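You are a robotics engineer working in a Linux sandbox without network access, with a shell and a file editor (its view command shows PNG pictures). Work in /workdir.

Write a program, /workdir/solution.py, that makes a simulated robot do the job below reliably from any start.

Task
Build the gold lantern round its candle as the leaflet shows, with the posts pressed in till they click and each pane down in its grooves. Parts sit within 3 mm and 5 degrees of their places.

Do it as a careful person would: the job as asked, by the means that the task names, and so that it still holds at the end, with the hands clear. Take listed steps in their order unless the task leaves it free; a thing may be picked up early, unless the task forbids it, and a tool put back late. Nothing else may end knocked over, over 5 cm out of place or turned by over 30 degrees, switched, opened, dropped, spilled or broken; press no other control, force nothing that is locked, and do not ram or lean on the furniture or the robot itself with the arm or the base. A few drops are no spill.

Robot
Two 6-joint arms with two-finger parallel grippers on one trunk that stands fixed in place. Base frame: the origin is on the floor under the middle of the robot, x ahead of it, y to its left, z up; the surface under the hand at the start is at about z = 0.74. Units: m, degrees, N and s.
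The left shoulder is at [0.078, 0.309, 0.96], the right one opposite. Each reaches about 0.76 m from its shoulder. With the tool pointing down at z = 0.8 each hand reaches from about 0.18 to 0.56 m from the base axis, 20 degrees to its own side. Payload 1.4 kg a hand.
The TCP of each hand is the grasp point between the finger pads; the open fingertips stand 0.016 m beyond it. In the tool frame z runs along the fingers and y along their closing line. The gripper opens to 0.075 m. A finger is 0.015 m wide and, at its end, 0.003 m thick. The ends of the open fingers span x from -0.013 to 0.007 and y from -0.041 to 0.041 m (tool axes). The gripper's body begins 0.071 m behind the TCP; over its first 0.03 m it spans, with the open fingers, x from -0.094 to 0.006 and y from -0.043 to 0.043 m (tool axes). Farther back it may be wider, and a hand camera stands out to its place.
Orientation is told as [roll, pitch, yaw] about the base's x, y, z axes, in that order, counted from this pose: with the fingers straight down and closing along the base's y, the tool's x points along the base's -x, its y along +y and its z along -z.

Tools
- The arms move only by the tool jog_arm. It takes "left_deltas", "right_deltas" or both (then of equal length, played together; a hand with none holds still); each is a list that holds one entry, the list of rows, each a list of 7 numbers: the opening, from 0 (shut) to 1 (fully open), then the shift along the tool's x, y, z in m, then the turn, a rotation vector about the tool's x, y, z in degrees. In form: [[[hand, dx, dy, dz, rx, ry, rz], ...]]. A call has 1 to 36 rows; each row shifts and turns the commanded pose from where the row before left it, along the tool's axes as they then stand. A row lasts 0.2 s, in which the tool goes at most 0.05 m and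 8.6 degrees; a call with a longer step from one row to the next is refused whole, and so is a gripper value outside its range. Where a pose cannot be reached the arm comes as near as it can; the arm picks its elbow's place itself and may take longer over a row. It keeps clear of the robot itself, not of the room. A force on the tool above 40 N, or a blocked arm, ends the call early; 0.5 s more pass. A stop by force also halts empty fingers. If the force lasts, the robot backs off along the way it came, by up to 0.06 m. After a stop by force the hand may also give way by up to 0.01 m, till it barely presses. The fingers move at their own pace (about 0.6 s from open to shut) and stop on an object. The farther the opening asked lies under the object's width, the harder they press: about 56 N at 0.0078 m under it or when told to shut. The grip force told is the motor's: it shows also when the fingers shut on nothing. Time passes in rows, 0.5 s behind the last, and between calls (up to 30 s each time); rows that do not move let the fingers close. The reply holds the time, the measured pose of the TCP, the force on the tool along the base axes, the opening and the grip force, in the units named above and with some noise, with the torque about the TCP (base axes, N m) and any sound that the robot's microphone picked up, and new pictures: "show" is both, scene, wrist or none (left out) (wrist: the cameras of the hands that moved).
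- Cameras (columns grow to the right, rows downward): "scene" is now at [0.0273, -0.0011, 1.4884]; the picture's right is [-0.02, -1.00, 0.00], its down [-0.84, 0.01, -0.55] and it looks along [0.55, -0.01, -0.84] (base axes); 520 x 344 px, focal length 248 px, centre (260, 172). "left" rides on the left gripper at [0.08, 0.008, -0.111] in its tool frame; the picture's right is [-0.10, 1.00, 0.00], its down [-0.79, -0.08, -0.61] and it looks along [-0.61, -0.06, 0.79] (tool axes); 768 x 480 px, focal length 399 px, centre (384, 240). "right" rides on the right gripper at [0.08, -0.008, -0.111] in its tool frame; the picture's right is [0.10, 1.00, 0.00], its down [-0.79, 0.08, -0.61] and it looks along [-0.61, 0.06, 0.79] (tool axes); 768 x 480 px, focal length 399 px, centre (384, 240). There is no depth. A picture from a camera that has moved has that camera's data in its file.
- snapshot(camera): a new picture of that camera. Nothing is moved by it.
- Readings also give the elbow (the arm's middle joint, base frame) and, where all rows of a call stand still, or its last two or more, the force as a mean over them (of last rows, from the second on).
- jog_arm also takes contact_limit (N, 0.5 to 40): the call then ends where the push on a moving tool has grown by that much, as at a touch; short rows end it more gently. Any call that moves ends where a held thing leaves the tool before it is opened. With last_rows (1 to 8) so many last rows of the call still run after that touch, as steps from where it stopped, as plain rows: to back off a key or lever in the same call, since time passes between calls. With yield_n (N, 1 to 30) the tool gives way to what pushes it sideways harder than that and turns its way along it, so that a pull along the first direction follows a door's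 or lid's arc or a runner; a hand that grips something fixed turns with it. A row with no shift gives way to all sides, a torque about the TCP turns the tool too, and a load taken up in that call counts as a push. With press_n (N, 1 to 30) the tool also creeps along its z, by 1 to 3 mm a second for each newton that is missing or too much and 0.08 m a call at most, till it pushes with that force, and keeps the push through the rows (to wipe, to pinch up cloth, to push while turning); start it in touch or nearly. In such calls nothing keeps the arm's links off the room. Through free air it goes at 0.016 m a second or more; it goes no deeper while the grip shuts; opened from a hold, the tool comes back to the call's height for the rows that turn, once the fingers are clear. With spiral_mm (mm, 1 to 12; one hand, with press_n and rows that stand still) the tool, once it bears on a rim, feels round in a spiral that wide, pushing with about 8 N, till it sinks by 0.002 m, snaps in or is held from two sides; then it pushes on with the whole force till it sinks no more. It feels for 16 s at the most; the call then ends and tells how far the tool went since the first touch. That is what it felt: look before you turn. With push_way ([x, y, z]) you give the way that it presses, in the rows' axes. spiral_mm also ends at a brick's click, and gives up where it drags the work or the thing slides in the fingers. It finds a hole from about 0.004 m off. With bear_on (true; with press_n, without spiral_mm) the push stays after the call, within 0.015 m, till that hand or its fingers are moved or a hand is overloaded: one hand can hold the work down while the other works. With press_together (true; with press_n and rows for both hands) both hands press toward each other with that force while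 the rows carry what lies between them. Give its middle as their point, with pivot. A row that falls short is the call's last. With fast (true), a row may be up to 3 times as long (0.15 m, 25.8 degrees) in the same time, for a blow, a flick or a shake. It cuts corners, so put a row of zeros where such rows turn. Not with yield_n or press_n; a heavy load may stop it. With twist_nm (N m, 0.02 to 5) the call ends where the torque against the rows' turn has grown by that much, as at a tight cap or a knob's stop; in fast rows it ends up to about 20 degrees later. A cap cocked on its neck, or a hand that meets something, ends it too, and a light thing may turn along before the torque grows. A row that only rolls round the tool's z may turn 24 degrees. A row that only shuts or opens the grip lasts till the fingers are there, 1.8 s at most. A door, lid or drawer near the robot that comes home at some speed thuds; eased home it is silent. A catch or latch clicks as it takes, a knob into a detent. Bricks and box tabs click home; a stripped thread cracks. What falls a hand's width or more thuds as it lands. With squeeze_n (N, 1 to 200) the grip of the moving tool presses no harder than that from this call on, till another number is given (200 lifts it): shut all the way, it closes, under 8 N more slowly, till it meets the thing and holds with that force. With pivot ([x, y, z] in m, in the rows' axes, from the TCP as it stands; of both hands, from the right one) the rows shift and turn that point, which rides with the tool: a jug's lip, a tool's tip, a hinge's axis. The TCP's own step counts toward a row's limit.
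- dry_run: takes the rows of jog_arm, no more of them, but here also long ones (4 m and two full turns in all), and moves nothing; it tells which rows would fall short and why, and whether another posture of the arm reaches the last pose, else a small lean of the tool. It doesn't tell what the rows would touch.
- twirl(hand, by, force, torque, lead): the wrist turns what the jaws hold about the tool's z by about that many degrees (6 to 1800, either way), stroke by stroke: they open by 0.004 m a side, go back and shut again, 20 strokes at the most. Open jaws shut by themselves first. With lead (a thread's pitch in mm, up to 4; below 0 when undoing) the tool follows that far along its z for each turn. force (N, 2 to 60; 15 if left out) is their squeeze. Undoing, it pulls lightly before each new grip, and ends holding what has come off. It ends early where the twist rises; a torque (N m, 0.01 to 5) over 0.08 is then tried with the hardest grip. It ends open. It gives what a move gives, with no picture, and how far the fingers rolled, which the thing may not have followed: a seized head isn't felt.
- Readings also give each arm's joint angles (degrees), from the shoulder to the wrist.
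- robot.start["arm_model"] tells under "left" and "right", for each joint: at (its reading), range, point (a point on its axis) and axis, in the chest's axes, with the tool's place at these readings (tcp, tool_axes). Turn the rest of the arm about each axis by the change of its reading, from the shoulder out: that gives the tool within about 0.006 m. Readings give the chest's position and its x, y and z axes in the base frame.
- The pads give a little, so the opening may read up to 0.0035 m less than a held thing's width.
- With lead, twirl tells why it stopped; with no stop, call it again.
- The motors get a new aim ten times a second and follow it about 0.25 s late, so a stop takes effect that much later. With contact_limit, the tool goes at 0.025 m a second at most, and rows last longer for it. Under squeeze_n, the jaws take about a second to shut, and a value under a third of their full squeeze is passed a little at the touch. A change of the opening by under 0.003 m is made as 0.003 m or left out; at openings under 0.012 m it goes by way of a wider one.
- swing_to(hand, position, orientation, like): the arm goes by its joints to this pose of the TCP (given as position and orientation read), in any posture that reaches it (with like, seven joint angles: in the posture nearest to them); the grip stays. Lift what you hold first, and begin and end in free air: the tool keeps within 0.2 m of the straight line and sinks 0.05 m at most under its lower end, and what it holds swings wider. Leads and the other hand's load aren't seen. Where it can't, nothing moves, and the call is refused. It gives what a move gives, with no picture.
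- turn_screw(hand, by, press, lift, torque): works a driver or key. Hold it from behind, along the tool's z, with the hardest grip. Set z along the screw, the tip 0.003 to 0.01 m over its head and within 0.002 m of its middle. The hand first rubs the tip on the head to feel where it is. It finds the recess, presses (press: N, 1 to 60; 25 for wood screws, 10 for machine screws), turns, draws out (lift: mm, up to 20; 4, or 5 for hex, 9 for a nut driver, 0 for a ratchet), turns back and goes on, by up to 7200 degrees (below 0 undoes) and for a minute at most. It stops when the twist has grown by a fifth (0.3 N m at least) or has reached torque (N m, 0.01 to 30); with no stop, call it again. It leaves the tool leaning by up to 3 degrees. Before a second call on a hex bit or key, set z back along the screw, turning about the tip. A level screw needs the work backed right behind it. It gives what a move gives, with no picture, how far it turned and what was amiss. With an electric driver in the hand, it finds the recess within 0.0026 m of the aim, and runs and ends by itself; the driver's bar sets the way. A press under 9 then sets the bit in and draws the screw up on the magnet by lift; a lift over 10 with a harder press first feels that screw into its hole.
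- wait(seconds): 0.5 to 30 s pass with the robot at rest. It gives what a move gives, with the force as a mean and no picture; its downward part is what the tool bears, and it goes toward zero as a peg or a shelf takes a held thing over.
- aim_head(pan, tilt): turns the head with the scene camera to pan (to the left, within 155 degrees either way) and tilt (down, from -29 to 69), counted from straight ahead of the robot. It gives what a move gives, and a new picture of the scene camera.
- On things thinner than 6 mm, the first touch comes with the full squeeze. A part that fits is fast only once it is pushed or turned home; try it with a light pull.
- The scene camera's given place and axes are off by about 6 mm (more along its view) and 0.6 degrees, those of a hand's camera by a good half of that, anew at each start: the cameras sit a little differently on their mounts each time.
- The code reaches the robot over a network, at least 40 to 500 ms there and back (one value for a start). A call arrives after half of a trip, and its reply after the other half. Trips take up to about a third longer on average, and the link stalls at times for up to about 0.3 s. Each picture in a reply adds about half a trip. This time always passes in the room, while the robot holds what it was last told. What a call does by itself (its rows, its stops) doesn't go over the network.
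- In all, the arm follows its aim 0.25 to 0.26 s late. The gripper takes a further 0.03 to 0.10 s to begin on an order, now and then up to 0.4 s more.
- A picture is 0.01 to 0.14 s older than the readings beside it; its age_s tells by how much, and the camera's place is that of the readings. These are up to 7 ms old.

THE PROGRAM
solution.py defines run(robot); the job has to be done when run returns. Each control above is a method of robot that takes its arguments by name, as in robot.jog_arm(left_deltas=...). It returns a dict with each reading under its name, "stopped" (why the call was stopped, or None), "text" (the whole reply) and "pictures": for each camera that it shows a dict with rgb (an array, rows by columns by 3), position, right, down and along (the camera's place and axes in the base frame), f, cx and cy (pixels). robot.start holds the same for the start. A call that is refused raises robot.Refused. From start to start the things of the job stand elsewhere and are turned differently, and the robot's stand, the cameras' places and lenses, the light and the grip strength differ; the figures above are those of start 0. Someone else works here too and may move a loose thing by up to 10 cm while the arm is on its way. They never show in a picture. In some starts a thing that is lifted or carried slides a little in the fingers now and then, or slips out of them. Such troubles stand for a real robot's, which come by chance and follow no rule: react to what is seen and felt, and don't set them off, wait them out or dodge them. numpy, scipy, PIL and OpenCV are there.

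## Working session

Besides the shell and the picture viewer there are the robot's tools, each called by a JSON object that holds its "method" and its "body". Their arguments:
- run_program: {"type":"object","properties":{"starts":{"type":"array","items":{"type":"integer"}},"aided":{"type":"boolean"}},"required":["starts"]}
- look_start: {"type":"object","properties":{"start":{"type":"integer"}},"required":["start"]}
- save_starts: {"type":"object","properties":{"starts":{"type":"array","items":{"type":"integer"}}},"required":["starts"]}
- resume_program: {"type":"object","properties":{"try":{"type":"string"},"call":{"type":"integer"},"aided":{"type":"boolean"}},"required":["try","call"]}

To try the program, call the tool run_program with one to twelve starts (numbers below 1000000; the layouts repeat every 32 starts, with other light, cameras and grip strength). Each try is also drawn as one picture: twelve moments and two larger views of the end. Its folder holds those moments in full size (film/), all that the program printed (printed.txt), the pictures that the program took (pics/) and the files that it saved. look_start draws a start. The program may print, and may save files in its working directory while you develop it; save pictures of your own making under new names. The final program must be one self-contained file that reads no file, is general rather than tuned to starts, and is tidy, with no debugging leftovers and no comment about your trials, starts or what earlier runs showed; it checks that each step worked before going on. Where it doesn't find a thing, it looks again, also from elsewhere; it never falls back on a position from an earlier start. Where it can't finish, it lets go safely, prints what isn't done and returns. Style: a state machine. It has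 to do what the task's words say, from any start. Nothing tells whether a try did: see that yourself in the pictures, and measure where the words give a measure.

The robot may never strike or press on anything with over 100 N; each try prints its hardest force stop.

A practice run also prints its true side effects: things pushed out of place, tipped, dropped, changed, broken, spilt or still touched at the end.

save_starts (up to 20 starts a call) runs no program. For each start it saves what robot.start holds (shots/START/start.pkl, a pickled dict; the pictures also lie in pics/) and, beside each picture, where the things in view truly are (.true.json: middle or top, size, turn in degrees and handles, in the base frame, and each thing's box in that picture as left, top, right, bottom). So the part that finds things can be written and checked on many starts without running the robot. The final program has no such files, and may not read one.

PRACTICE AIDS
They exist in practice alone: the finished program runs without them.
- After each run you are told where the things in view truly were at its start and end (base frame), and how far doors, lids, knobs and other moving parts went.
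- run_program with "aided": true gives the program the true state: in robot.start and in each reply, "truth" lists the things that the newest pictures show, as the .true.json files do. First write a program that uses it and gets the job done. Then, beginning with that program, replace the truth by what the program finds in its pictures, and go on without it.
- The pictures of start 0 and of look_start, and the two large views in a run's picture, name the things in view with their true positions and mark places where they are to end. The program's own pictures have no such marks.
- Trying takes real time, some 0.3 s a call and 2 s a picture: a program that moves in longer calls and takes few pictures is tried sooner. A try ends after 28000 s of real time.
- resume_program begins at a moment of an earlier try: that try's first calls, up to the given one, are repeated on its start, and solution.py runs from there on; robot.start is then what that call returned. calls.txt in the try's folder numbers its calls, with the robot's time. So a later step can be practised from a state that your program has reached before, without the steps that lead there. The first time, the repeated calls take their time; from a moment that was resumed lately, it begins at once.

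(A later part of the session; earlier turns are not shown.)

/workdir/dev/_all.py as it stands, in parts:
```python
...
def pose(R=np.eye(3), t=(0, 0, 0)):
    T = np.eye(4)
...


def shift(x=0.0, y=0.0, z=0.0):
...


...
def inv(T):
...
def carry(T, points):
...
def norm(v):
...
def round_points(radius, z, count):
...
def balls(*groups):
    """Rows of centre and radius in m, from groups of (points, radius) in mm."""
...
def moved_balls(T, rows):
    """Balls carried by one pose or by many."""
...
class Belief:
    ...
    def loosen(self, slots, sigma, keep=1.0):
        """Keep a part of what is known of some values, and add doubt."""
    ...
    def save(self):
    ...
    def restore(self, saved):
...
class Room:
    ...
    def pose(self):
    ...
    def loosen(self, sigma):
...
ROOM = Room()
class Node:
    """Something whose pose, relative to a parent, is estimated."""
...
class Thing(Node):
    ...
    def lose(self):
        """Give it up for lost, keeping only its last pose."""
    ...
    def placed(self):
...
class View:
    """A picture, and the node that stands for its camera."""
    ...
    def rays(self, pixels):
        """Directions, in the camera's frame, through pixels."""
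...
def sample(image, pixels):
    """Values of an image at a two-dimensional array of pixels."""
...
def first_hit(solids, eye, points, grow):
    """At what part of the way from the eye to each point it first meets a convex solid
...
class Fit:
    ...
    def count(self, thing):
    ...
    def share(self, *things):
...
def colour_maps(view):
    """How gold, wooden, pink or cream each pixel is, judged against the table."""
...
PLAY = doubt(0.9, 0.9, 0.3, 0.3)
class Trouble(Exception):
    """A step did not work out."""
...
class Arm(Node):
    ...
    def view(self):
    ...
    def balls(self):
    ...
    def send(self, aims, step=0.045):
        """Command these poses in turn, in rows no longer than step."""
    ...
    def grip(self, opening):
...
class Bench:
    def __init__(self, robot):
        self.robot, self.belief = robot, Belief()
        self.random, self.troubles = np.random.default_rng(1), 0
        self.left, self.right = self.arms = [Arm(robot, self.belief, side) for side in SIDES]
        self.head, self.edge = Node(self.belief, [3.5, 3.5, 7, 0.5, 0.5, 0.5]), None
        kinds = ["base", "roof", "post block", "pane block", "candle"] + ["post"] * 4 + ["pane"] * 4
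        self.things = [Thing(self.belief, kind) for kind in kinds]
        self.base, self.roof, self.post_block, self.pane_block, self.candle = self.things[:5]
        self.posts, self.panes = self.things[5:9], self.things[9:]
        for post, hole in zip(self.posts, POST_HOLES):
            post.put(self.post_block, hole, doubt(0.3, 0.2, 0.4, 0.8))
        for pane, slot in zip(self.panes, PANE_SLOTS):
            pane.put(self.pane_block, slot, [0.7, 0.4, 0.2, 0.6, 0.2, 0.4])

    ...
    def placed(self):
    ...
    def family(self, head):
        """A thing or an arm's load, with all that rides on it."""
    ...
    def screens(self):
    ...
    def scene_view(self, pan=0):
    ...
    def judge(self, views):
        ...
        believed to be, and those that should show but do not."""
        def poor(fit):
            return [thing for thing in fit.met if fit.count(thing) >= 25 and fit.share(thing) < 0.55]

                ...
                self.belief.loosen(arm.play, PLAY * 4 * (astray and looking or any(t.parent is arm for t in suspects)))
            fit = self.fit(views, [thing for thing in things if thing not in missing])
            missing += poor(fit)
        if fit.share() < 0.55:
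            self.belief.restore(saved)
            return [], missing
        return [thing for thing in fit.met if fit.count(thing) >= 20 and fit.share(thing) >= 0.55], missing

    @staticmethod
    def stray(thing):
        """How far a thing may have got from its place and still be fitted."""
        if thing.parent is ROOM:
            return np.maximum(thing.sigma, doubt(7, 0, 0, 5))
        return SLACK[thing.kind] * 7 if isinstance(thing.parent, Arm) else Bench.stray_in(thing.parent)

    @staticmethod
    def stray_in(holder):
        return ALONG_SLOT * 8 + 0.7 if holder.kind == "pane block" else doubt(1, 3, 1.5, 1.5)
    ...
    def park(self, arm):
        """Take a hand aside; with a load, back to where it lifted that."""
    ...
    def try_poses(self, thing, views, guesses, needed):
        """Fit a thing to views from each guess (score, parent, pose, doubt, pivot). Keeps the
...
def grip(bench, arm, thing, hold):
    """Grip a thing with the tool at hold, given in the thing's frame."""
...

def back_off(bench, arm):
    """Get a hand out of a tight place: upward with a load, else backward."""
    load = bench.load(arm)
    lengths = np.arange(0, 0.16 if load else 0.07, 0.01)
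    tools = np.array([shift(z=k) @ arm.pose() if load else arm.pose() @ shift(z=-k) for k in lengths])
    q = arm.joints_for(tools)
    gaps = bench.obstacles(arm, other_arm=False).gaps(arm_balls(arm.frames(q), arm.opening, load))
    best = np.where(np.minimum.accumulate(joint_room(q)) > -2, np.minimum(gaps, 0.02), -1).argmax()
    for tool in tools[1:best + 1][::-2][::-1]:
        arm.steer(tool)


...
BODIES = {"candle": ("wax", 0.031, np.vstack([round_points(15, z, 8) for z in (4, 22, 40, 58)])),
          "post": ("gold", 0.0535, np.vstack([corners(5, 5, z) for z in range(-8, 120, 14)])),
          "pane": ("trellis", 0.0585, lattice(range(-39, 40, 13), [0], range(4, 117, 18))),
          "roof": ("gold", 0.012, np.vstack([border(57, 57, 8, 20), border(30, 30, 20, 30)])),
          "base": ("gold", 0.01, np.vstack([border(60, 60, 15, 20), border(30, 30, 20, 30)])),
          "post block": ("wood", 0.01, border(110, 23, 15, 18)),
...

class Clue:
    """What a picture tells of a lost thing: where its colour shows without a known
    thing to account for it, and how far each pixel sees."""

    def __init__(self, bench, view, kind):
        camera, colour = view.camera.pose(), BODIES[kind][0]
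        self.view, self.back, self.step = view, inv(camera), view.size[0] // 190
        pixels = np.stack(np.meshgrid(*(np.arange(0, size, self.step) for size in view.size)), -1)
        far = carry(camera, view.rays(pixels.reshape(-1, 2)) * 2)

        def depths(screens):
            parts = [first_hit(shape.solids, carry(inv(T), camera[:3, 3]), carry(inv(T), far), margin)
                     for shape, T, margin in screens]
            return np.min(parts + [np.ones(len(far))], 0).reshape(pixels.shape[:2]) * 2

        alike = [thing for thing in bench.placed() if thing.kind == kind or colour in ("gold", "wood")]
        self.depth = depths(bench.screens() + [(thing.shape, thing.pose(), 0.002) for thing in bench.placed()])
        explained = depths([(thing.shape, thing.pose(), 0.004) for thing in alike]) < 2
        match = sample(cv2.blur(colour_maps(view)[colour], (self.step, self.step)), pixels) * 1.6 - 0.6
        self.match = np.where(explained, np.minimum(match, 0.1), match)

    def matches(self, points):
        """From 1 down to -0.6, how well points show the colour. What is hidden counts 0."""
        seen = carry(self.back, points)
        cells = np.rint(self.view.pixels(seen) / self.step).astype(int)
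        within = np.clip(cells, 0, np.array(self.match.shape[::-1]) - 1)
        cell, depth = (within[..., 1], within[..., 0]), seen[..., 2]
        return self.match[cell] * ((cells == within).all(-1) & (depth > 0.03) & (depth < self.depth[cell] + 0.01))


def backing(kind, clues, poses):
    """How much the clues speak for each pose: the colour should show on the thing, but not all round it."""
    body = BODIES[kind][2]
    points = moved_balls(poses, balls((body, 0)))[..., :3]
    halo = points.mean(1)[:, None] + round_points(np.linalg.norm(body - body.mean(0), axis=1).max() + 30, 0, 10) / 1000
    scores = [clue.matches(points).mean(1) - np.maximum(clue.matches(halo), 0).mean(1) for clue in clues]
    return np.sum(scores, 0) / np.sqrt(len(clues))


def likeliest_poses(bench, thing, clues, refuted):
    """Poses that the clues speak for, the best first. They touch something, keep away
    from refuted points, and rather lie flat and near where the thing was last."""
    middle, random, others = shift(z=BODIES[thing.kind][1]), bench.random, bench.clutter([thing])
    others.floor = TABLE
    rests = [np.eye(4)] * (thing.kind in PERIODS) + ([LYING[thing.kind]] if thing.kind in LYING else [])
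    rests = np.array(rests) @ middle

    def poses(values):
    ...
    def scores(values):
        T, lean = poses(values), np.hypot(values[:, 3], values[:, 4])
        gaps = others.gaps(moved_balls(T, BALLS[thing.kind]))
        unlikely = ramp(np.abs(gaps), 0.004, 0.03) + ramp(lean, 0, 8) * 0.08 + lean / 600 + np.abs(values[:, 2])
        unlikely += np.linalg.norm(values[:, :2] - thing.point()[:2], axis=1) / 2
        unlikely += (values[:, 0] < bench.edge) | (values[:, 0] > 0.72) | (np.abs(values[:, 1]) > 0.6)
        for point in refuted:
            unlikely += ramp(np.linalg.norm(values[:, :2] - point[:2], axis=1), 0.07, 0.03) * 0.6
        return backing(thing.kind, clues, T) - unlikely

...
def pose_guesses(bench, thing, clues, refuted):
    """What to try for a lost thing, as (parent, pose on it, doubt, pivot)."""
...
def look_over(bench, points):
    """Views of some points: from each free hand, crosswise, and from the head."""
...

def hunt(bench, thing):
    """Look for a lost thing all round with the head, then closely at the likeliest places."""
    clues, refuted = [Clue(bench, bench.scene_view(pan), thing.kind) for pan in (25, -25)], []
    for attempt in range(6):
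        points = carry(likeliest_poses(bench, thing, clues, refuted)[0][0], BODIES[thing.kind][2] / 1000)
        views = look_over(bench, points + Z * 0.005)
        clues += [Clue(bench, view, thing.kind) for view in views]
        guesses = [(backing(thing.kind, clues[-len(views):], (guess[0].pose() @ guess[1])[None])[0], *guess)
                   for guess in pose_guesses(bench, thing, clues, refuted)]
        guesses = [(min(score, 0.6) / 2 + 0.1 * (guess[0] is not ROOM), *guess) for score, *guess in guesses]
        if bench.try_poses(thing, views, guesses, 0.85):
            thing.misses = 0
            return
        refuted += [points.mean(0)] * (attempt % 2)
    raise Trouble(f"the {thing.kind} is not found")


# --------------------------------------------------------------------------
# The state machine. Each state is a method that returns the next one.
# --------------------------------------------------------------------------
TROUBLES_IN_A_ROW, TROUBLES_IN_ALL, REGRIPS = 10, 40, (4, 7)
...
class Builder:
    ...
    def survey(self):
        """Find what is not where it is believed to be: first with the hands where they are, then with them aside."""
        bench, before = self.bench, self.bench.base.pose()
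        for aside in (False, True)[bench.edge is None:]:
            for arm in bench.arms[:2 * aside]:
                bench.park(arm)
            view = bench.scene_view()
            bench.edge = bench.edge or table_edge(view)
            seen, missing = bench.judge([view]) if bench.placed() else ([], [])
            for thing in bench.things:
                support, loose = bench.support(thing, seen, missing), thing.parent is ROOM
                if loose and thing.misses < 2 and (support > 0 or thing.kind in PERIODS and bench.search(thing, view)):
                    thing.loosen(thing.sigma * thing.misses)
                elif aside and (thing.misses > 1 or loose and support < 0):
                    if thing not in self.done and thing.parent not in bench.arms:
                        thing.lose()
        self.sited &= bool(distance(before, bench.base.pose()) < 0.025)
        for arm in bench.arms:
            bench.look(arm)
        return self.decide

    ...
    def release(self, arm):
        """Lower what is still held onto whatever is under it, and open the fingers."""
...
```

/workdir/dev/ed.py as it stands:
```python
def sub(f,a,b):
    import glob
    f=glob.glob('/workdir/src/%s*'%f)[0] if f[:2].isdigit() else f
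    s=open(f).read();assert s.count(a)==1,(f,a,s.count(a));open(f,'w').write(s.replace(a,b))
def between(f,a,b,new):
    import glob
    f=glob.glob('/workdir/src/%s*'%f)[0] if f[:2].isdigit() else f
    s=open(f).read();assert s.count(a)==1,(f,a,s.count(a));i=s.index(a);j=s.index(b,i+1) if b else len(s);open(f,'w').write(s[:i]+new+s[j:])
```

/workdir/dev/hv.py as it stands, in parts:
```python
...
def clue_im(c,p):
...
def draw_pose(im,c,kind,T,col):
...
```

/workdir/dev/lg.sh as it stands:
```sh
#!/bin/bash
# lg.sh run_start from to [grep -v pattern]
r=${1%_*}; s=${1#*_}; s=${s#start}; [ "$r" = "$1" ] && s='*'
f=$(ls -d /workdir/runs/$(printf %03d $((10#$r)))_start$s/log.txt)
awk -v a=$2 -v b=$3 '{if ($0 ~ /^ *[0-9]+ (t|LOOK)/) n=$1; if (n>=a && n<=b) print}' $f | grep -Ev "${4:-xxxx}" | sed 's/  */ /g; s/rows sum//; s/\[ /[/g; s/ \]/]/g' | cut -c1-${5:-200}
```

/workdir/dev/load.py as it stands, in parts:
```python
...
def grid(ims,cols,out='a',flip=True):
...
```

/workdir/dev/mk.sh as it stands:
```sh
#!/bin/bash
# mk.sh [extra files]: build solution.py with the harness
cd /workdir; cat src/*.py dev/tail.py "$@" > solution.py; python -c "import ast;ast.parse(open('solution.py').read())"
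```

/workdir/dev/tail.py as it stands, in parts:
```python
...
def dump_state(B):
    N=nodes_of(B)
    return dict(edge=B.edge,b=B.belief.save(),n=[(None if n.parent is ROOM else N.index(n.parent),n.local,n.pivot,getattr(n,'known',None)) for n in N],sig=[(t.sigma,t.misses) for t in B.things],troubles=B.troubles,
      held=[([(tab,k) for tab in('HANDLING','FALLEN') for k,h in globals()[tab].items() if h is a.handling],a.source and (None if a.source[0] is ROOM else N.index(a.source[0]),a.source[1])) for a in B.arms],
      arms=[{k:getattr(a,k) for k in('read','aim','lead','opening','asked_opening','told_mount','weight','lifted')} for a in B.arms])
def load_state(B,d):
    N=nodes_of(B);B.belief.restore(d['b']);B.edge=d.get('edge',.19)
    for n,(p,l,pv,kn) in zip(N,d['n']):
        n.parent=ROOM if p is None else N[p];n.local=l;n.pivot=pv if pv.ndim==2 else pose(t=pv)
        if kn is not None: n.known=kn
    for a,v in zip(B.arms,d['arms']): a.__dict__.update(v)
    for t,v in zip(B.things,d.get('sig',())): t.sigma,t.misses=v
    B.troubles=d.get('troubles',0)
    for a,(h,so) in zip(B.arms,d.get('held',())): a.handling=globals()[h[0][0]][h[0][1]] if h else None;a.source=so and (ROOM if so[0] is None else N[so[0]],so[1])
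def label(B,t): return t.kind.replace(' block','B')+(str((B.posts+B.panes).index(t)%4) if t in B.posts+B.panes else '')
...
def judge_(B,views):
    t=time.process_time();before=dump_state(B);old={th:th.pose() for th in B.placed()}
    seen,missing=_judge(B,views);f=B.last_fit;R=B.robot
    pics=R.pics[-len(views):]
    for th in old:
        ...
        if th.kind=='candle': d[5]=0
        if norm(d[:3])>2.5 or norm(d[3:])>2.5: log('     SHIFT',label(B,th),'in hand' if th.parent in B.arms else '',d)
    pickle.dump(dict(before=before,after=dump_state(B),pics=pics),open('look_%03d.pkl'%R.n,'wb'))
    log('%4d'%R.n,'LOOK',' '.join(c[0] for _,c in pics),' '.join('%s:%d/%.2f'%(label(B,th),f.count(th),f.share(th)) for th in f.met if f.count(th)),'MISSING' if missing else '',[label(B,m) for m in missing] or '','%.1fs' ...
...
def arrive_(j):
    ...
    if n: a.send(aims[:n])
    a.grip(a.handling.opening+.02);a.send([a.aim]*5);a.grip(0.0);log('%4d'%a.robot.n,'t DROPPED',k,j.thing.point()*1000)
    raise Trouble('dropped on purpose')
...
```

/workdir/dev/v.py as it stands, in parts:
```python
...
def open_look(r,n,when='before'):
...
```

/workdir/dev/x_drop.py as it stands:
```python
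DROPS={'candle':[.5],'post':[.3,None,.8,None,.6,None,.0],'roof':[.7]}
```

```bash
cd /workdir && dev/lg.sh 025_0 47 225 'settle|miss \[|DRY' 170 | grep -E "TRY|FOUND|STATE|TROUBLE|DROPPED|LEFT|SHIFT| op 0.0[0-9]* $" | grep -vE " [lr] [0-9]+ \[" | head -70; dev/lg.sh 025_0 190 213 'settle|miss \[|DRY|TRY' 150
```

```text
 47 t67.3 l 2  [0. 0. 0.] at [394.3 -25.1 839.1] F [-0.1, 0.7, 0.6] op 0.0749 
 48 t69.0 l 5  [0. 0. 0.] at [394.3 -25.1 839.1] F [0.2, 1.1, -0.1] op 0.0749 
 49 t70.5 l 2  [0. 0. 0.] at [395.7 -25.4 841.4] F [-1.8, 1.0, 0.1] op 0.0 
 49 t DROPPED candle [399.87 -30.89 792.94]
 49 t TROUBLE Trouble('dropped on purpose')
 49 t STATE recover
 50 t71.9 l 2  [0. 0. 0.] at [395.8 -25.5 839.8] F [0.7, -0.3, 0.3] op 0.0201 
 51 t73.0 l 2  [1.2 1.6 -9.1] at [393. -23.4 844.3] F [0.7, 0.6, -0.2] op 0.0201 
 52 t73.9 r 1  [-0.5 0.7 1.9] at [274.6 -394. 1026.] F [-0.3, -0.2, 0.3] op 0.0745 
 52 t STATE survey
 56 t80.9 l 17  [30.8 457.5 -189.7] at [266.7 405.5 1029.] F [0.8, 1.0, 1.6] op 0.0201 
 60 t STATE find
 66 t94.2 l 19  [164.9 -397. 108.] at [357.1 -25.4 850.4] F [-0.2, 1.5, -0.1] op 0.0749 
 73 t100.2 r 18  [-134.5 49.5 183.1] at [393.2 -223.6 917.5] F [-1.5, -0.2, -0.1] op 0.0745 
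 TRY candle 0.30 162/0.83 [409.69 34.53 760.27] [0.2 0.98 -0.01]
 TRY candle 0.30 163/0.81 [409.3 32.43 760.24] [-0.19 -0.98 -0.01]
 TRY candle 0.30 161/0.83 [409.64 34.31 760.27] [-0.2 -0.98 0.01]
 TRY candle 0.30 164/0.84 [409.73 34.71 760.26] [0.2 0.98 -0.01]
 TRY candle 0.30 164/0.84 [409.76 34.75 760.26] [0.2 0.98 -0.01]
 TRY candle 0.30 161/0.83 [409.67 34.36 760.27] [-0.2 -0.98 0.01]
 TRY candle 0.30 161/0.83 [409.73 34.37 760.26] [-0.2 -0.98 0.01]
 TRY candle 0.30 164/0.84 [409.81 34.76 760.25] [0.2 0.98 -0.01]
 77 t FOUND [409.73 34.71 760.26] [0.2 0.98 -0.01]
 77 t STATE set_candle
 79 t112.1 r 18  [135.6 -28.5 -188.] at [274.1 -393.4 1027.4] F [0.2, -0.3, 1.0] op 0.0745 
 81 t116.2 l 15  [-112.9 3.7 38.8] at [413.3 74.9 802.5] F [-0.5, -0.5, 0.5] op 0.0749 
 83 t117.9 l 3  [1.1 -1.4 14.4] at [413. 66.8 790.] F [-0.6, 0.2, 0.2] op 0.0749 
 84 t119.4 l 4  [0.8 -0.3 24.9] at [411.1 50.2 770.9] F [-0.5, 0.7, 0.6] op 0.0749 
 86 t121.0 l 2  [0.9 1.4 7.2] at [409. 47.1 763.9] F [-0.4, -0.2, 1.2] op 0.0749 
 87 t122.8 l 2  [0. 0. 0.] at [409.6 45.8 763.7] F [0.3, 0.5, 0.8] op 0.0384 
 88 t124.3 l 4  [14.1 -3.5 -18.3] at [410.4 46.4 781.4] F [-1.5, 0.5, 0.0] op 0.0384 
 91 t131.5 l 28  [108.1 -71. 12.] at [340.3 -80.7 842.8] F [-0.3, 0.1, 1.2] op 0.0384 
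 93 t133.3 l 3  [18.7 -1.2 11.1] at [338.6 -80. 821.5] F [-0.4, 0.6, 0.2] op 0.0384 
 SHIFT pane1 [2.57 -0.06 0.04 0.07 0.02 0.05]
 95 t134.8 l 1  [4.7 0.4 2.2] at [339.4 -78.8 816.7] F [0.4, 0.3, 2.1] op 0.0384 
 96 t135.8 l 1  [0.9 -0.6 0.2] at [338.9 -79.8 817.1] F [0.2, 0.1, -0.1] op 0.0384 
 97 t136.7 l 1  [1.2 -0.1 0.1] at [338.7 -78.8 815.1] F [-0.3, -0.3, -1.1] op 0.0384 
 98 t137.6 l 1  [5.1 -0.5 3.3] at [337.4 -79.8 809.7] F [0.7, -0.1, -0.8] op 0.0384 
 99 t138.5 l 1  [3.3 0.4 2.] at [339.1 -79.8 807.1] F [0.6, -0.7, 0.3] op 0.0384 
 100 t139.5 l 1  [3.9 -0.3 1.9] at [339. -80.6 803.4] F [-0.2, 0.9, 0.5] op 0.0384 
 102 t141.2 l 2  [0. 0. 0.] at [338.9 -80.5 803.6] F [0.0, -0.3, -0.4] op 0.0749 
 103 t142.8 l 4  [-0.9 1.1 -45.5] at [319.2 -50. 826.4] F [1.1, -0.7, -0.8] op 0.0749 
 LEFT candle left [0.47 -1.5 0.31 -0.08 -0.16 -0.03] [-0.24 -0.35 -0.32 0.21 -0.01 0.]
 104 t STATE set_post
 106 t149.4 l 24  [-127.4 418.5 41.6] at [599.9 245.9 900.3] F [-0.8, -0.3, 1.4] op 0.0422 
 108 t151.2 l 3  [-0. 0. 15.7] at [608.9 246.9 887.5] F [-1.8, 0.2, -0.7] op 0.0422 
 109 t152.9 l 5  [0.1 -1.6 35.4] at [626.1 245.1 856.1] F [-1.8, 0.4, 0.1] op 0.0422 
 111 t154.3 l 1  [-1. -0.4 6.6] at [631.1 244.8 851.7] F [-2.3, 0.5, -0.7] op 0.0422 
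 112 t155.7 l 2  [0. 0. 0.] at [631.4 243.9 852.] F [-2.0, 0.2, -0.7] op 0.0175 
 113 t157.4 l 5  [-17.1 0.5 -27.1] at [630.5 243.9 873.1] F [-0.7, -0.1, -0.7] op 0.0175 
 114 t158.3 l 1  [-1.7 0.1 -1.9] at [631.2 244.4 876.5] F [4.2, -0.6, -0.3] op 0.0175 
 117 t161.5 l 8  [9.1 -62.9 -72.9] at [580. 182.8 938.2] F [0.9, 0.0, -0.1] op 0.0175 
 119 t164.5 l 5  [0. 0. 0.] at [581.4 181.8 940.7] F [-0.8, -0.3, -0.5] op 0.0623 
 120 t166.1 l 2  [0. 0. 0.] at [582.2 181.9 941.6] F [0.3, 0.3, -0.1] op 0.0 
 120 t DROPPED post [586.29 177.23 849.81]
 120 t TROUBLE Trouble('dropped on purpose')
 120 t STATE recover
 121 t167.0 l 1  [-3.7 1.8 -1.8] at [583.3 182.9 943.9] F [-2.8, -0.5, -0.6] op 0.0 
 122 t168.3 l 2  [0. 0. 0.] at [583.3 182.7 944.1] F [-1.2, -0.7, -0.1] op 0.0201 
 122 t STATE survey
 126 t174.5 l 16  [269.8 222.3 -209.5] at [266.7 407.3 1029.] F [0.8, 1.2, 1.5] op 0.0201 
 130 t STATE find
 136 t187.4 l 15  [-119.4 -38.5 246.6] at [461.1 322.8 857.3] F [-1.8, 0.1, 0.5] op 0.0749 
 138 t194.2 r 28  [-193.4 564.4 306.9] at [423.1 179. 862.4] F [-1.2, -1.6, 0.0] op 0.0745 
 TRY post0 0.30 249/0.78 [557.01 270.36 748.86] [0.03 -1. -0.]
 TRY post0 0.30 254/0.93 [557.18 270. 748.69] [-0.03 1. 0.]
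 TRY post0 0.30 250/0.78 [557.37 270.25 748.81] [0.02 -1. -0.]
 TRY post0 0.30 254/0.93 [557.52 269.87 748.67] [-0.03 1. 0.]
 TRY post0 0.30 250/0.78 [557.42 270.29 748.81] [0.02 -1. -0.]
 TRY post0 0.30 253/0.92 [557.6 269.93 748.64] [-0.03 1. 0.]
 190 t272.2 r 3  [-1.6 0.9 15.4] at [372.3 -155.3 892.4] F [0.0, -0.9, -0.1] op 0.0414 
 191 t274.0 r 5  [0.7 0.2 34.5] at [374.7 -142.4 860.6] F [0.7, -0.1, -0.7] op 0.0414 
 192 LOOK r base:222/0.93 roof:77/0.94 postB:55/0.96 candle:44/1.00 post0:101/0.68 post2:11/1.00 post3:115/0.97 0.1s
 193 t275.4 r 1  [0.9 -0. 6.5] at [374.6 -141.9 853.6] F [0.1, -0.4, 1.1] op 0.0414 
 194 t276.7 r 2  [0. 0. 0.] at [373.9 -142.7 852.8] F [-0.4, -0.2, 1.5] op 0.0175 
 195 t278.2 r 4  [-9.7 -0.8 -26.] at [372.7 -145. 874.8] F [-1.9, -1.0, -1.4] op 0.0175 
 196 t279.2 r 1  [-1.5 -0.4 -1.5] at [374.5 -142.5 878.2] F [2.4, 0.3, -1.0] op 0.0175 
 197 LOOK r base:217/0.89 roof:30/1.00 postB:84/0.98 candle:62/0.94 post0:93/0.61 post1:53/0.91 post2:119/0.95 post3:124/0.98 0.1s
 199 t280.8 r 1  [-3.4 0.4 -9.] at [373.4 -142.2 886.1] F [0.0, 0.5, -1.9] op 0.0175 
 200 t282.2 r 2  [0. 0. 0.] at [375.1 -140.9 888.5] F [-0.5, 0.5, 0.1] op 0.0616 
 201 t283.9 r 5  [0. 0. 0.] at [375.1 -140.8 888.5] F [0.0, -0.5, -0.7] op 0.0616 
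 202 t285.4 r 2  [0. 0. 0.] at [375.6 -140.7 889.8] F [-1.2, 0.8, 0.6] op 0.0175 
 202 t DROPPED post [378.74 -143.64 799.68]
 202 t TROUBLE Trouble('dropped on purpose')
 202 t STATE recover
 202 t STATE survey
 204 LOOK s base:121/0.94 roof:59/0.98 postB:63/1.00 paneB:70/1.00 candle:15/1.00 post0:15/0.60 post1:30/0.80 post2:29/0.79 post3:27/0.70 pane0:4/0.75
 206 LOOK s base:120/0.94 roof:59/0.98 postB:63/1.00 paneB:70/1.00 candle:14/1.00 post0:14/0.64 post1:30/0.80 post2:29/0.79 post3:27/0.70 pane0:4/0.75
 207 LOOK l roof:104/0.63 postB:132/0.96 post1:116/0.90 post2:111/0.78 post3:119/0.82 0.1s
 208 LOOK r base:217/0.82 roof:47/1.00 postB:93/0.98 candle:62/0.98 post1:79/0.92 post2:119/0.97 post3:124/0.98 MISSING ['post0'] 0.3s
 208 t STATE set_post
 210 t291.4 r 1  [-0. -0.4 0.5] at [375.8 -140.9 889.8] F [-1.0, 0.6, 0.1] op 0.0175 
 211 LOOK r base:215/0.82 roof:47/1.00 postB:93/0.98 candle:63/0.98 post1:78/0.94 post2:120/0.97 post3:124/0.98 MISSING ['post0'] 0.3s
 212 LOOK r base:216/0.81 roof:47/1.00 postB:93/0.98 candle:63/0.98 post1:78/0.92 post2:120/0.97 post3:124/0.98 MISSING ['post0'] 0.4s
 212 t TROUBLE Trouble('the post is not seen where it should be')
 212 t STATE recover
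 213 t293.8 r 1  [-2.6 -0.4 0.8] at [375.7 -139.3 889.5] F [0.0, -0.8, -0.1] op 0.0175 
 213 t STATE survey
 SHIFT post0 in hand [-2.92 0.01 -0.01 0. 0.92 0.]
```

```bash
cd /workdir && dev/lg.sh 025_7 150 214 'settle|miss \[|DRY' 130 | grep -E "TRY|FOUND|DROPPED" | awk 'NR<=12 || /FOUND/' ; grep -a "FOUND" runs/025_start7/log.txt | tail -7 | cut -c1-100; ls runs/025_start7/look_5* | head -3;  dev/lg.sh 025_7 572 583 'settle|miss \[|DRY|TRY' 150
```

```text
 152 t DROPPED post [437.2 256.47 788.33]
 TRY post3 0.30 257/0.15 [664.57 -252.69 780.] [-0.54 0.53 0.65]
 TRY post3 0.30 251/0.13 [665.35 -251.21 781.61] [0.58 -0.49 -0.65]
 TRY post3 0.30 241/0.15 [660.43 -261.15 767.52] [-0.65 0.54 0.54]
 TRY post3 0.30 268/0.16 [659.56 -261.47 765.59] [0.7 -0.47 -0.54]
 TRY post3 0.30 232/0.14 [659.77 -233.71 785.34] [0.83 -0.09 -0.55]
 TRY post3 0.30 243/0.12 [662.81 -233.99 783.01] [-0.85 0.04 0.52]
 TRY post3 0.30 264/0.15 [665.9 -236.96 785.6] [0.81 0.02 -0.58]
 TRY post3 0.30 241/0.17 [664.11 -235.68 785.54] [-0.85 -0.06 0.52]
 174 t NOTFOUND [462.06 243.96 834.02] [0.46 -0.23 0.85]
 TRY post3 0.30 271/0.16 [655.1 -245.55 777.51] [-0.53 0.57 0.63]
 TRY post3 0.30 249/0.16 [663.31 -246.43 779.24] [0.57 -0.55 -0.61]
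 182 t NOTFOUND [462.06 243.96 834.02] [0.46 -0.23 0.85]
 190 t NOTFOUND [462.06 243.96 834.02] [0.46 -0.23 0.85]
 198 t NOTFOUND [462.06 243.96 834.02] [0.46 -0.23 0.85]
 206 t NOTFOUND [462.06 243.96 834.02] [0.46 -0.23 0.85]
 214 t NOTFOUND [462.06 243.96 834.02] [0.46 -0.23 0.85]
 441 t NOTFOUND [462.06 243.96 834.02] [ 0.46 -0.23  0.85]
 449 t NOTFOUND [462.06 243.96 834.02] [ 0.46 -0.23  0.85]
 457 t NOTFOUND [462.06 243.96 834.02] [ 0.46 -0.23  0.85]
 465 t NOTFOUND [462.06 243.96 834.02] [ 0.46 -0.23  0.85]
 490 t FOUND [512.9  227.6  761.87] [ 0.87 -0.43  0.23]
 561 t NOTFOUND [ 369.93 -133.3   962.1 ] [ 0.02 -0.    1.  ]
 567 t FOUND [429.55 -91.97 791.04] [ 0.47  0.58 -0.67]
runs/025_start7/look_503.pkl
runs/025_start7/look_506.pkl
runs/025_start7/look_5075.pkl
 572 LOOK l base:85/1.00 post3:89/0.58 0.1s
 574 t774.0 l 4  [0.9 1.1 -3.3] at [435.7 -53.3 820.4] F [0.1, 0.6, -0.4] op 0.0505 
 SHIFT post3 [-3.03 0.39 -0.52 0.31 1.89 0.31]
 575 LOOK l base:106/0.94 postB:2/1.00 candle:1/1.00 post3:83/0.60 0.1s
 576 t775.3 l 3  [2.5 0.9 15.] at [437.4 -64.2 815.4] F [-0.8, 0.7, -0.1] op 0.0505 
 577 t776.5 l 3  [-0.1 1.6 19.7] at [440.3 -74.7 798.1] F [-1.2, 1.3, -0.2] op 0.0505 
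 SHIFT post3 [-2.87 0.37 -0.8 0.27 1.9 0.36]
 578 LOOK l base:98/0.96 post3:90/0.62 0.1s
 579 t777.7 l 2  [2.2 0.2 6.] at [443.3 -79.8 795.] F [-1.6, 0.4, -0.1] op 0.0505 
 580 t778.4 l 1  [-0. 1. 0.2] at [443.2 -79.8 795.4] F [2.2, -2.2, -0.4] op 0.0505 
 581 t779.3 l 1  [0. 1.1 0.4] at [441.8 -79.6 793.1] F [0.5, -0.3, -0.6] op 0.0505 
 582 t780.5 l 2  [0. 0. 0.] at [440.6 -78.7 791.8] F [0.2, 0.4, -0.3] op 0.0 
 582 t TROUBLE Trouble('the fingers missed the post')
 582 t STATE recover
 583 t781.3 l 1  [-2.9 -0.8 -0.4] at [441.7 -78. 791.9] F [0.6, 0.1, -0.2] op 0.0 
```

```bash
cd /workdir/dev && cat > hv2.py <<'E'
from hv import *
r,name=sys.argv[1:3];ims=[]
for n in map(int,sys.argv[3].split(',')):
    B,V,P,L=open_look(r,n+5000,'after');th=[t for t in B.things if label(B,t)==name][0];T=th.pose();kn=th.known;th.lose()
    for v,p in zip(V,P):
        c=Clue(B,v,th.kind);im=clue_im(c,p) if len(sys.argv)>4 else p['rgb'][...,::-1].copy()
        if kn: draw_pose(im,c,th.kind,T,(0,0,255))
        im=im if c.view.size[0]<600 else im[::-1,::-1]
        ims.append(cv2.resize(im,(576,360),interpolation=cv2.INTER_AREA))
grid(ims,3,flip=False)
E
python hv2.py 025_7 post3 174,490,567 c
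```

```text
(no output)
```

View /workdir/view/a.png

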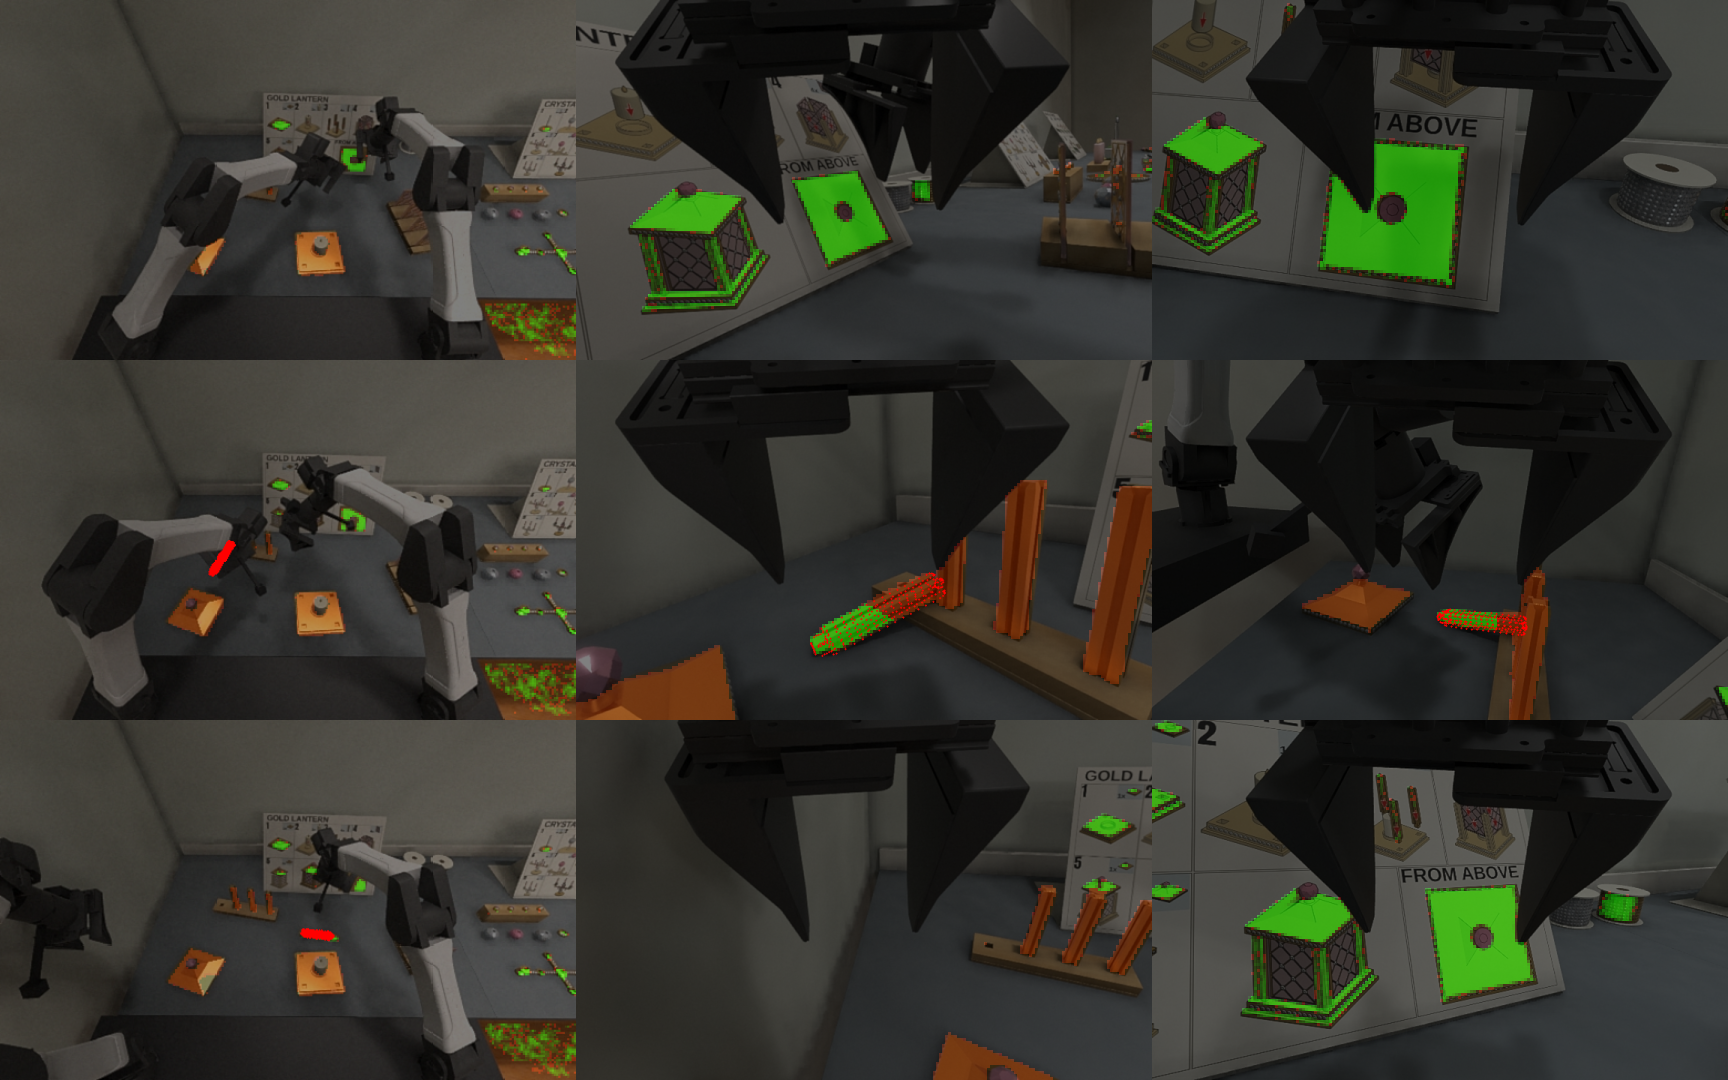

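```bash
cd /workdir/dev && python - <<'E'
from ed import *
between('58','class Clue:','def likeliest_poses','''class Clue:
    """What a picture tells of lost things: where their colours show without a known
    thing to account for them, and how far each pixel sees."""

    def __init__(self, bench, view):
        camera, maps = view.camera.pose(), colour_maps(view)
        self.view, self.back, self.step = view, inv(camera), view.size[0] // 190
        pixels = np.stack(np.meshgrid(*(np.arange(0, size, self.step) for size in view.size)), -1)
        far = carry(camera, view.rays(pixels.reshape(-1, 2)) * 2)

        def depth(shape, T, margin):
            parts = first_hit(shape.solids, carry(inv(T), camera[:3, 3]), carry(inv(T), far), margin)
            return parts.reshape(pixels.shape[:2]) * 2

        depths = {thing: depth(thing.shape, thing.pose(), 0.003) for thing in bench.placed()}
        self.depth, self.maps = np.min([depth(*screen) for screen in bench.screens()] + list(depths.values()), 0), {}
        for kind, (colour, _, _) in BODIES.items():
            self.maps[kind] = sample(cv2.blur(maps[colour], (self.step, self.step)), pixels) * 1.6 - 0.6
            for thing in depths:
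                if thing.kind == kind or colour in ("gold", "wood"):
                    self.maps[kind][(depths[thing] < 2) & (self.maps[kind] > 0.1)] = 0.1

    def matches(self, kind, points):
        """From 1 down to -0.6, how well points show a kind's colour. What is hidden counts 0."""
        seen = carry(self.back, points)
        cells = np.rint(self.view.pixels(seen) / self.step).astype(int)
        within = np.clip(cells, 0, np.array(self.depth.shape[::-1]) - 1)
        cell, depth = (within[..., 1], within[..., 0]), seen[..., 2]
        return self.maps[kind][cell] * ((cells == within).all(-1) & (depth > 0.03) & (depth < self.depth[cell] + 0.01))


def backing(bench, kind, clues, poses):
    """How much the clues speak for each pose. The colour should show on the thing,
    but not all round it, and it should not have been there all along."""
    body = BODIES[kind][2]
    points = moved_balls(poses, balls((body, 0)))[..., :3]
    halo = points.mean(1)[:, None] + round_points(np.linalg.norm(body - body.mean(0), axis=1).max() + 30, 0, 10) / 1000
    scores = [clue.matches(kind, points).mean(1) - np.maximum(clue.matches(kind, halo), 0).mean(1) for clue in clues]
    old = np.maximum(bench.first_clue.matches(kind, points), 0).mean(1) if bench.first_clue else 0.0
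    return (np.mean(scores, 0) - old) * np.sqrt(len(clues))


''')
sub('58',"return backing(thing.kind, clues, T) - unlikely","return backing(bench, thing.kind, clues, T) - unlikely")
between('58','def hunt(',None,'''def hunt(bench, thing):
    """Look for a lost thing all round with the head, then closely at the likeliest places."""
    clues, refuted = [Clue(bench, bench.scene_view(pan)) for pan in (25, -25)], []
    for attempt in range(6):
        points = carry(likeliest_poses(bench, thing, clues, refuted)[0][0], BODIES[thing.kind][2] / 1000)
        views, guesses = look_over(bench, points + Z * 0.005), []
        clues += [Clue(bench, view) for view in views]
        for parent, local, sigma, pivot in pose_guesses(bench, thing, clues, refuted):
            T = parent.pose() @ local
            score = backing(bench, thing.kind, clues[1 - len(views):], T[None])[0]
            if norm(carry(T, Z * BODIES[thing.kind][1]) - points.mean(0)) < 0.1:
                guesses.append((min(score, 0.5) / 2 + 0.15 * (parent is not ROOM), parent, local, sigma, pivot))
        if bench.try_poses(thing, views, guesses, 0.8):
            thing.misses = 0
            return
        refuted += [points.mean(0)] * (attempt % 2)
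    raise Trouble(f"the {thing.kind} is not found")


''')
sub('48',"self.head, self.edge = Node(self.belief, [3.5, 3.5, 7, 0.5, 0.5, 0.5]), None","self.head, self.edge, self.first_clue = Node(self.belief, [3.5, 3.5, 7, 0.5, 0.5, 0.5]), None, None")
sub('60',"""        self.sited &= bool""","""        if not bench.first_clue and bench.placed() == bench.things:
            bench.first_clue = Clue(bench, view)
        self.sited &= bool""")
between('48','        def poor(fit):','    @staticmethod\n    def stray(','''        def least(thing):
            return 0.42 if thing.parent in self.arms else 0.55

        def poor(fit, share=least):
            return [thing for thing in fit.met if fit.count(thing) >= 25 and fit.share(thing) < share(thing)]

        saved, things = self.belief.save(), self.placed()
        fit = self.fit(views)
        suspects, missing, astray = poor(fit, lambda thing: 0.55), [], fit.share() < 0.55
        for _ in range(2 if suspects else 0):
            self.belief.restore(saved)
            for thing in suspects:
                thing.loosen(self.stray(thing) * (thing not in missing))
            for arm in self.arms:
                looking = any(view.camera is arm.camera for view in views)
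                self.belief.loosen(arm.play, PLAY * 4 * (astray and looking or any(t.parent is arm for t in suspects)))
            fit = self.fit(views, [thing for thing in things if thing not in missing])
            missing += poor(fit)
            if not poor(fit):
                break
        if fit.share() < 0.5:
            self.belief.restore(saved)
            return [], missing
        return [thing for thing in fit.met if fit.count(thing) >= 20 and fit.share(thing) >= least(thing)], missing

''')
sub('60',"""            back_off(bench, arm)
        return self.survey
""","""            back_off(bench, arm)
        for arm in bench.arms:
            if any(thing.misses > 2 for thing in bench.family(arm)[:1]):
                bench.park(arm)
                self.release(arm)
        return self.survey
""")
T='/workdir/dev/tail.py'
sub(T,"a.send([a.aim]*5);a.grip(0.0)","a.send([a.aim]*3+[a.aim@shift(z=-.06)]);a.grip(0.0)")
sub(T,"return dict(edge=B.edge,","return dict(edge=B.edge,first=B.first_clue and {k:(v if k!='view' else (v.f,v.centre,v.size)) for k,v in vars(B.first_clue).items()},")
sub(T,"B.edge=d.get('edge',.19)\n","""B.edge=d.get('edge',.19);B.first_clue=None
    if d.get('first'):
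        c=B.first_clue=Clue.__new__(Clue);vars(c).update(d['first']);v=c.view=View.__new__(View);v.f,v.centre,v.size=d['first']['view']
""")
sub(T,"before=dump_state(B);old=","before=dump_state(B);before['first']=None;old=")
sub(T,"pickle.dump(dict(before=before,after=dump_state(B),pics=pics)","pickle.dump(dict(before=before,after=dict(dump_state(B),first=None),pics=pics)")
sub('/workdir/dev/hv2.py',"c=Clue(B,v,th.kind);im=clue_im(c,p)","c=Clue(B,v);c.match=c.maps[th.kind];im=clue_im(c,p)")
E
echo "DROPS={'candle':[.3],'post':[.6,None,None,.9,None,None,1.,None,.0,None,.45],'roof':[.85]}" > x_drop.py && ./mk.sh dev/x_drop.py
```

```text
(no output)
```

{"method": "run_program", "body": {"starts": [3,7], "aided": true}}

```text
start 3: the program ran to its end; ended at 470 s after 324 calls; force stops 0; side effects: none; picture: runs/026_start3/film.png
truly, at the start (base frame, m): lantern base middle [0.373, -0.08, 0.754], turned -56.0 degrees; lantern candle middle [0.355, 0.156, 0.78], turned 177.0 degrees; lantern roof middle [0.327, 0.303, 0.776], turned 42.0 degrees; trellis pane middle [0.376, -0.289, 0.804], turned -77.0 degrees; trellis pane middle [0.425, -0.278, 0.804], turned -77.0 degrees; trellis pane middle [0.474, -0.267, 0.804], turned -77.0 degrees; trellis pane middle [0.523, -0.256, 0.804], turned -77.0 degrees; lantern post middle [0.507, 0.376, 0.813], turned -94.0 degrees; lantern post middle [0.503, 0.316, 0.813], turned -94.0 degrees; lantern post middle [0.499, 0.256, 0.813], turned -94.0 degrees; lantern post middle [0.495, 0.196, 0.813], turned -94.0 degrees; slotted block middle [0.449, -0.272, 0.753], turned -77.0 degrees; post block middle [0.501, 0.286, 0.75], turned -94.0 degrees
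truly, at the end (base frame, m): lantern base middle [0.328, -0.053, 0.754], turned -87.0 degrees; lantern candle middle [0.287, -0.057, 0.785], turned 50.0 degrees; lantern roof middle [0.327, 0.303, 0.776], turned 42.0 degrees; trellis pane middle [0.376, -0.289, 0.804], turned -77.0 degrees; trellis pane middle [0.425, -0.278, 0.804], turned -77.0 degrees; trellis pane middle [0.474, -0.267, 0.804], turned -77.0 degrees; trellis pane middle [0.523, -0.256, 0.804], turned -77.0 degrees; lantern post middle [0.507, 0.376, 0.813], turned -94.0 degrees; lantern post middle [0.503, 0.316, 0.813], turned -94.0 degrees; lantern post middle [0.499, 0.256, 0.813], turned -94.0 degrees; lantern post middle [0.431, -0.065, 0.749], turned -144.0 degrees; slotted block middle [0.449, -0.272, 0.753], turned -77.0 degrees; large crystal ball middle [0.41, -0.575, 0.757], turned -90.0 degrees; post block middle [0.501, 0.286, 0.75], turned -94.0 degrees; crystal drop middle [0.49, -0.605, 0.776], turned -90.0 degrees; small crystal ball middle [0.41, -0.66, 0.755], turned -90.0 degrees
45 set_candle Trouble: dropped on purpose
The candle has slipped out of the fingers.
111 set_post Trouble: dropped on purpose
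The post has slipped out of the fingers.
173 find Trouble: the post is not found
220 set_post Trouble: the base is not seen where it should be
242 set_post Trouble: the base is not seen where it should be
270 set_post Trouble: dropped on purpose
The post has slipped out of the fingers.
292 set_post Trouble: no hand can take a post to its place
304 set_post Trouble: no hand can take a post to its place
312 set_post Trouble: no hand can take a post to its place
318 set_post Trouble: no hand can take a post to its place
324 set_post Trouble: no hand can take a post to its place
Not done: post (4), pane (4), roof (1)
calls 324 pics 154 real s 373 cpu 91

start 7: the program ran to its end; ended at 905 s after 814 calls; force stops 0; side effects: none; picture: runs/026_start7/film.png
truly, at the start (base frame, m): lantern base middle [0.49, -0.167, 0.754], turned 59.0 degrees; lantern candle middle [0.442, 0.015, 0.78], turned -29.0 degrees; lantern roof middle [0.324, 0.282, 0.776], turned 71.0 degrees; trellis pane middle [0.341, -0.42, 0.804], turned -80.0 degrees; trellis pane middle [0.39, -0.411, 0.804], turned -80.0 degrees; trellis pane middle [0.44, -0.403, 0.804], turned -80.0 degrees; trellis pane middle [0.489, -0.395, 0.804], turned -80.0 degrees; lantern post middle [0.577, 0.244, 0.813], turned -101.0 degrees; lantern post middle [0.565, 0.185, 0.813], turned -101.0 degrees; lantern post middle [0.553, 0.127, 0.813], turned -101.0 degrees; lantern post middle [0.541, 0.068, 0.813], turned -101.0 degrees; slotted block middle [0.415, -0.407, 0.753], turned -80.0 degrees; post block middle [0.559, 0.156, 0.75], turned -101.0 degrees
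truly, at the end (base frame, m): lantern base middle [0.317, -0.09, 0.754], turned 93.0 degrees; lantern candle middle [0.316, -0.09, 0.8], turned -31.0 degrees; lantern roof middle [0.324, 0.282, 0.776], turned 71.0 degrees; trellis pane middle [0.365, -0.088, 0.818], turned 93.0 degrees; trellis pane middle [0.314, -0.042, 0.818], turned 3.0 degrees; trellis pane middle [0.319, -0.138, 0.818], turned 3.0 degrees; trellis pane middle [0.247, -0.209, 0.742], turned 75.0 degrees; lantern post middle [0.367, -0.135, 0.814], turned 3.0 degrees; lantern post middle [0.362, -0.039, 0.814], turned 93.0 degrees; lantern post middle [0.266, -0.044, 0.814], turned -177.0 degrees; lantern post middle [0.271, -0.14, 0.814], turned -177.0 degrees; slotted block middle [0.415, -0.407, 0.753], turned -80.0 degrees; large crystal ball middle [0.46, -0.675, 0.757], turned -90.0 degrees
15 site_base Trouble: the base is not seen where it should be
68 set_candle Trouble: dropped on purpose
The candle has slipped out of the fingers.
135 set_post Trouble: dropped on purpose
The post has slipped out of the fingers.
283 set_post Trouble: dropped on purpose
The post has slipped out of the fingers.
411 set_post Trouble: dropped on purpose
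The post has slipped out of the fingers.
494 set_post Trouble: dropped on purpose
The post has slipped out of the fingers.
737 set_pane Trouble: the right arm did not get there: stopped in row 22 (right hand): the held thing left the tool; the commanded pose is now the measured one
The pane has slipped out of the fingers.
759 set_pane Trouble: no hand can take a pane to its place
771 set_pane Trouble: no hand can take a pane to its place
778 set_pane Trouble: no hand can take a pane to its place
784 set_pane Trouble: no hand can take a pane to its place
790 set_pane Trouble: no hand can take a pane to its place
796 set_pane Trouble: no hand can take a pane to its place
802 set_pane Trouble: no hand can take a pane to its place
808 set_pane Trouble: no hand can take a pane to its place
814 set_pane Trouble: no hand can take a pane to its place
Not done: pane (1), roof (1)
calls 814 pics 281 real s 797 cpu 94
```

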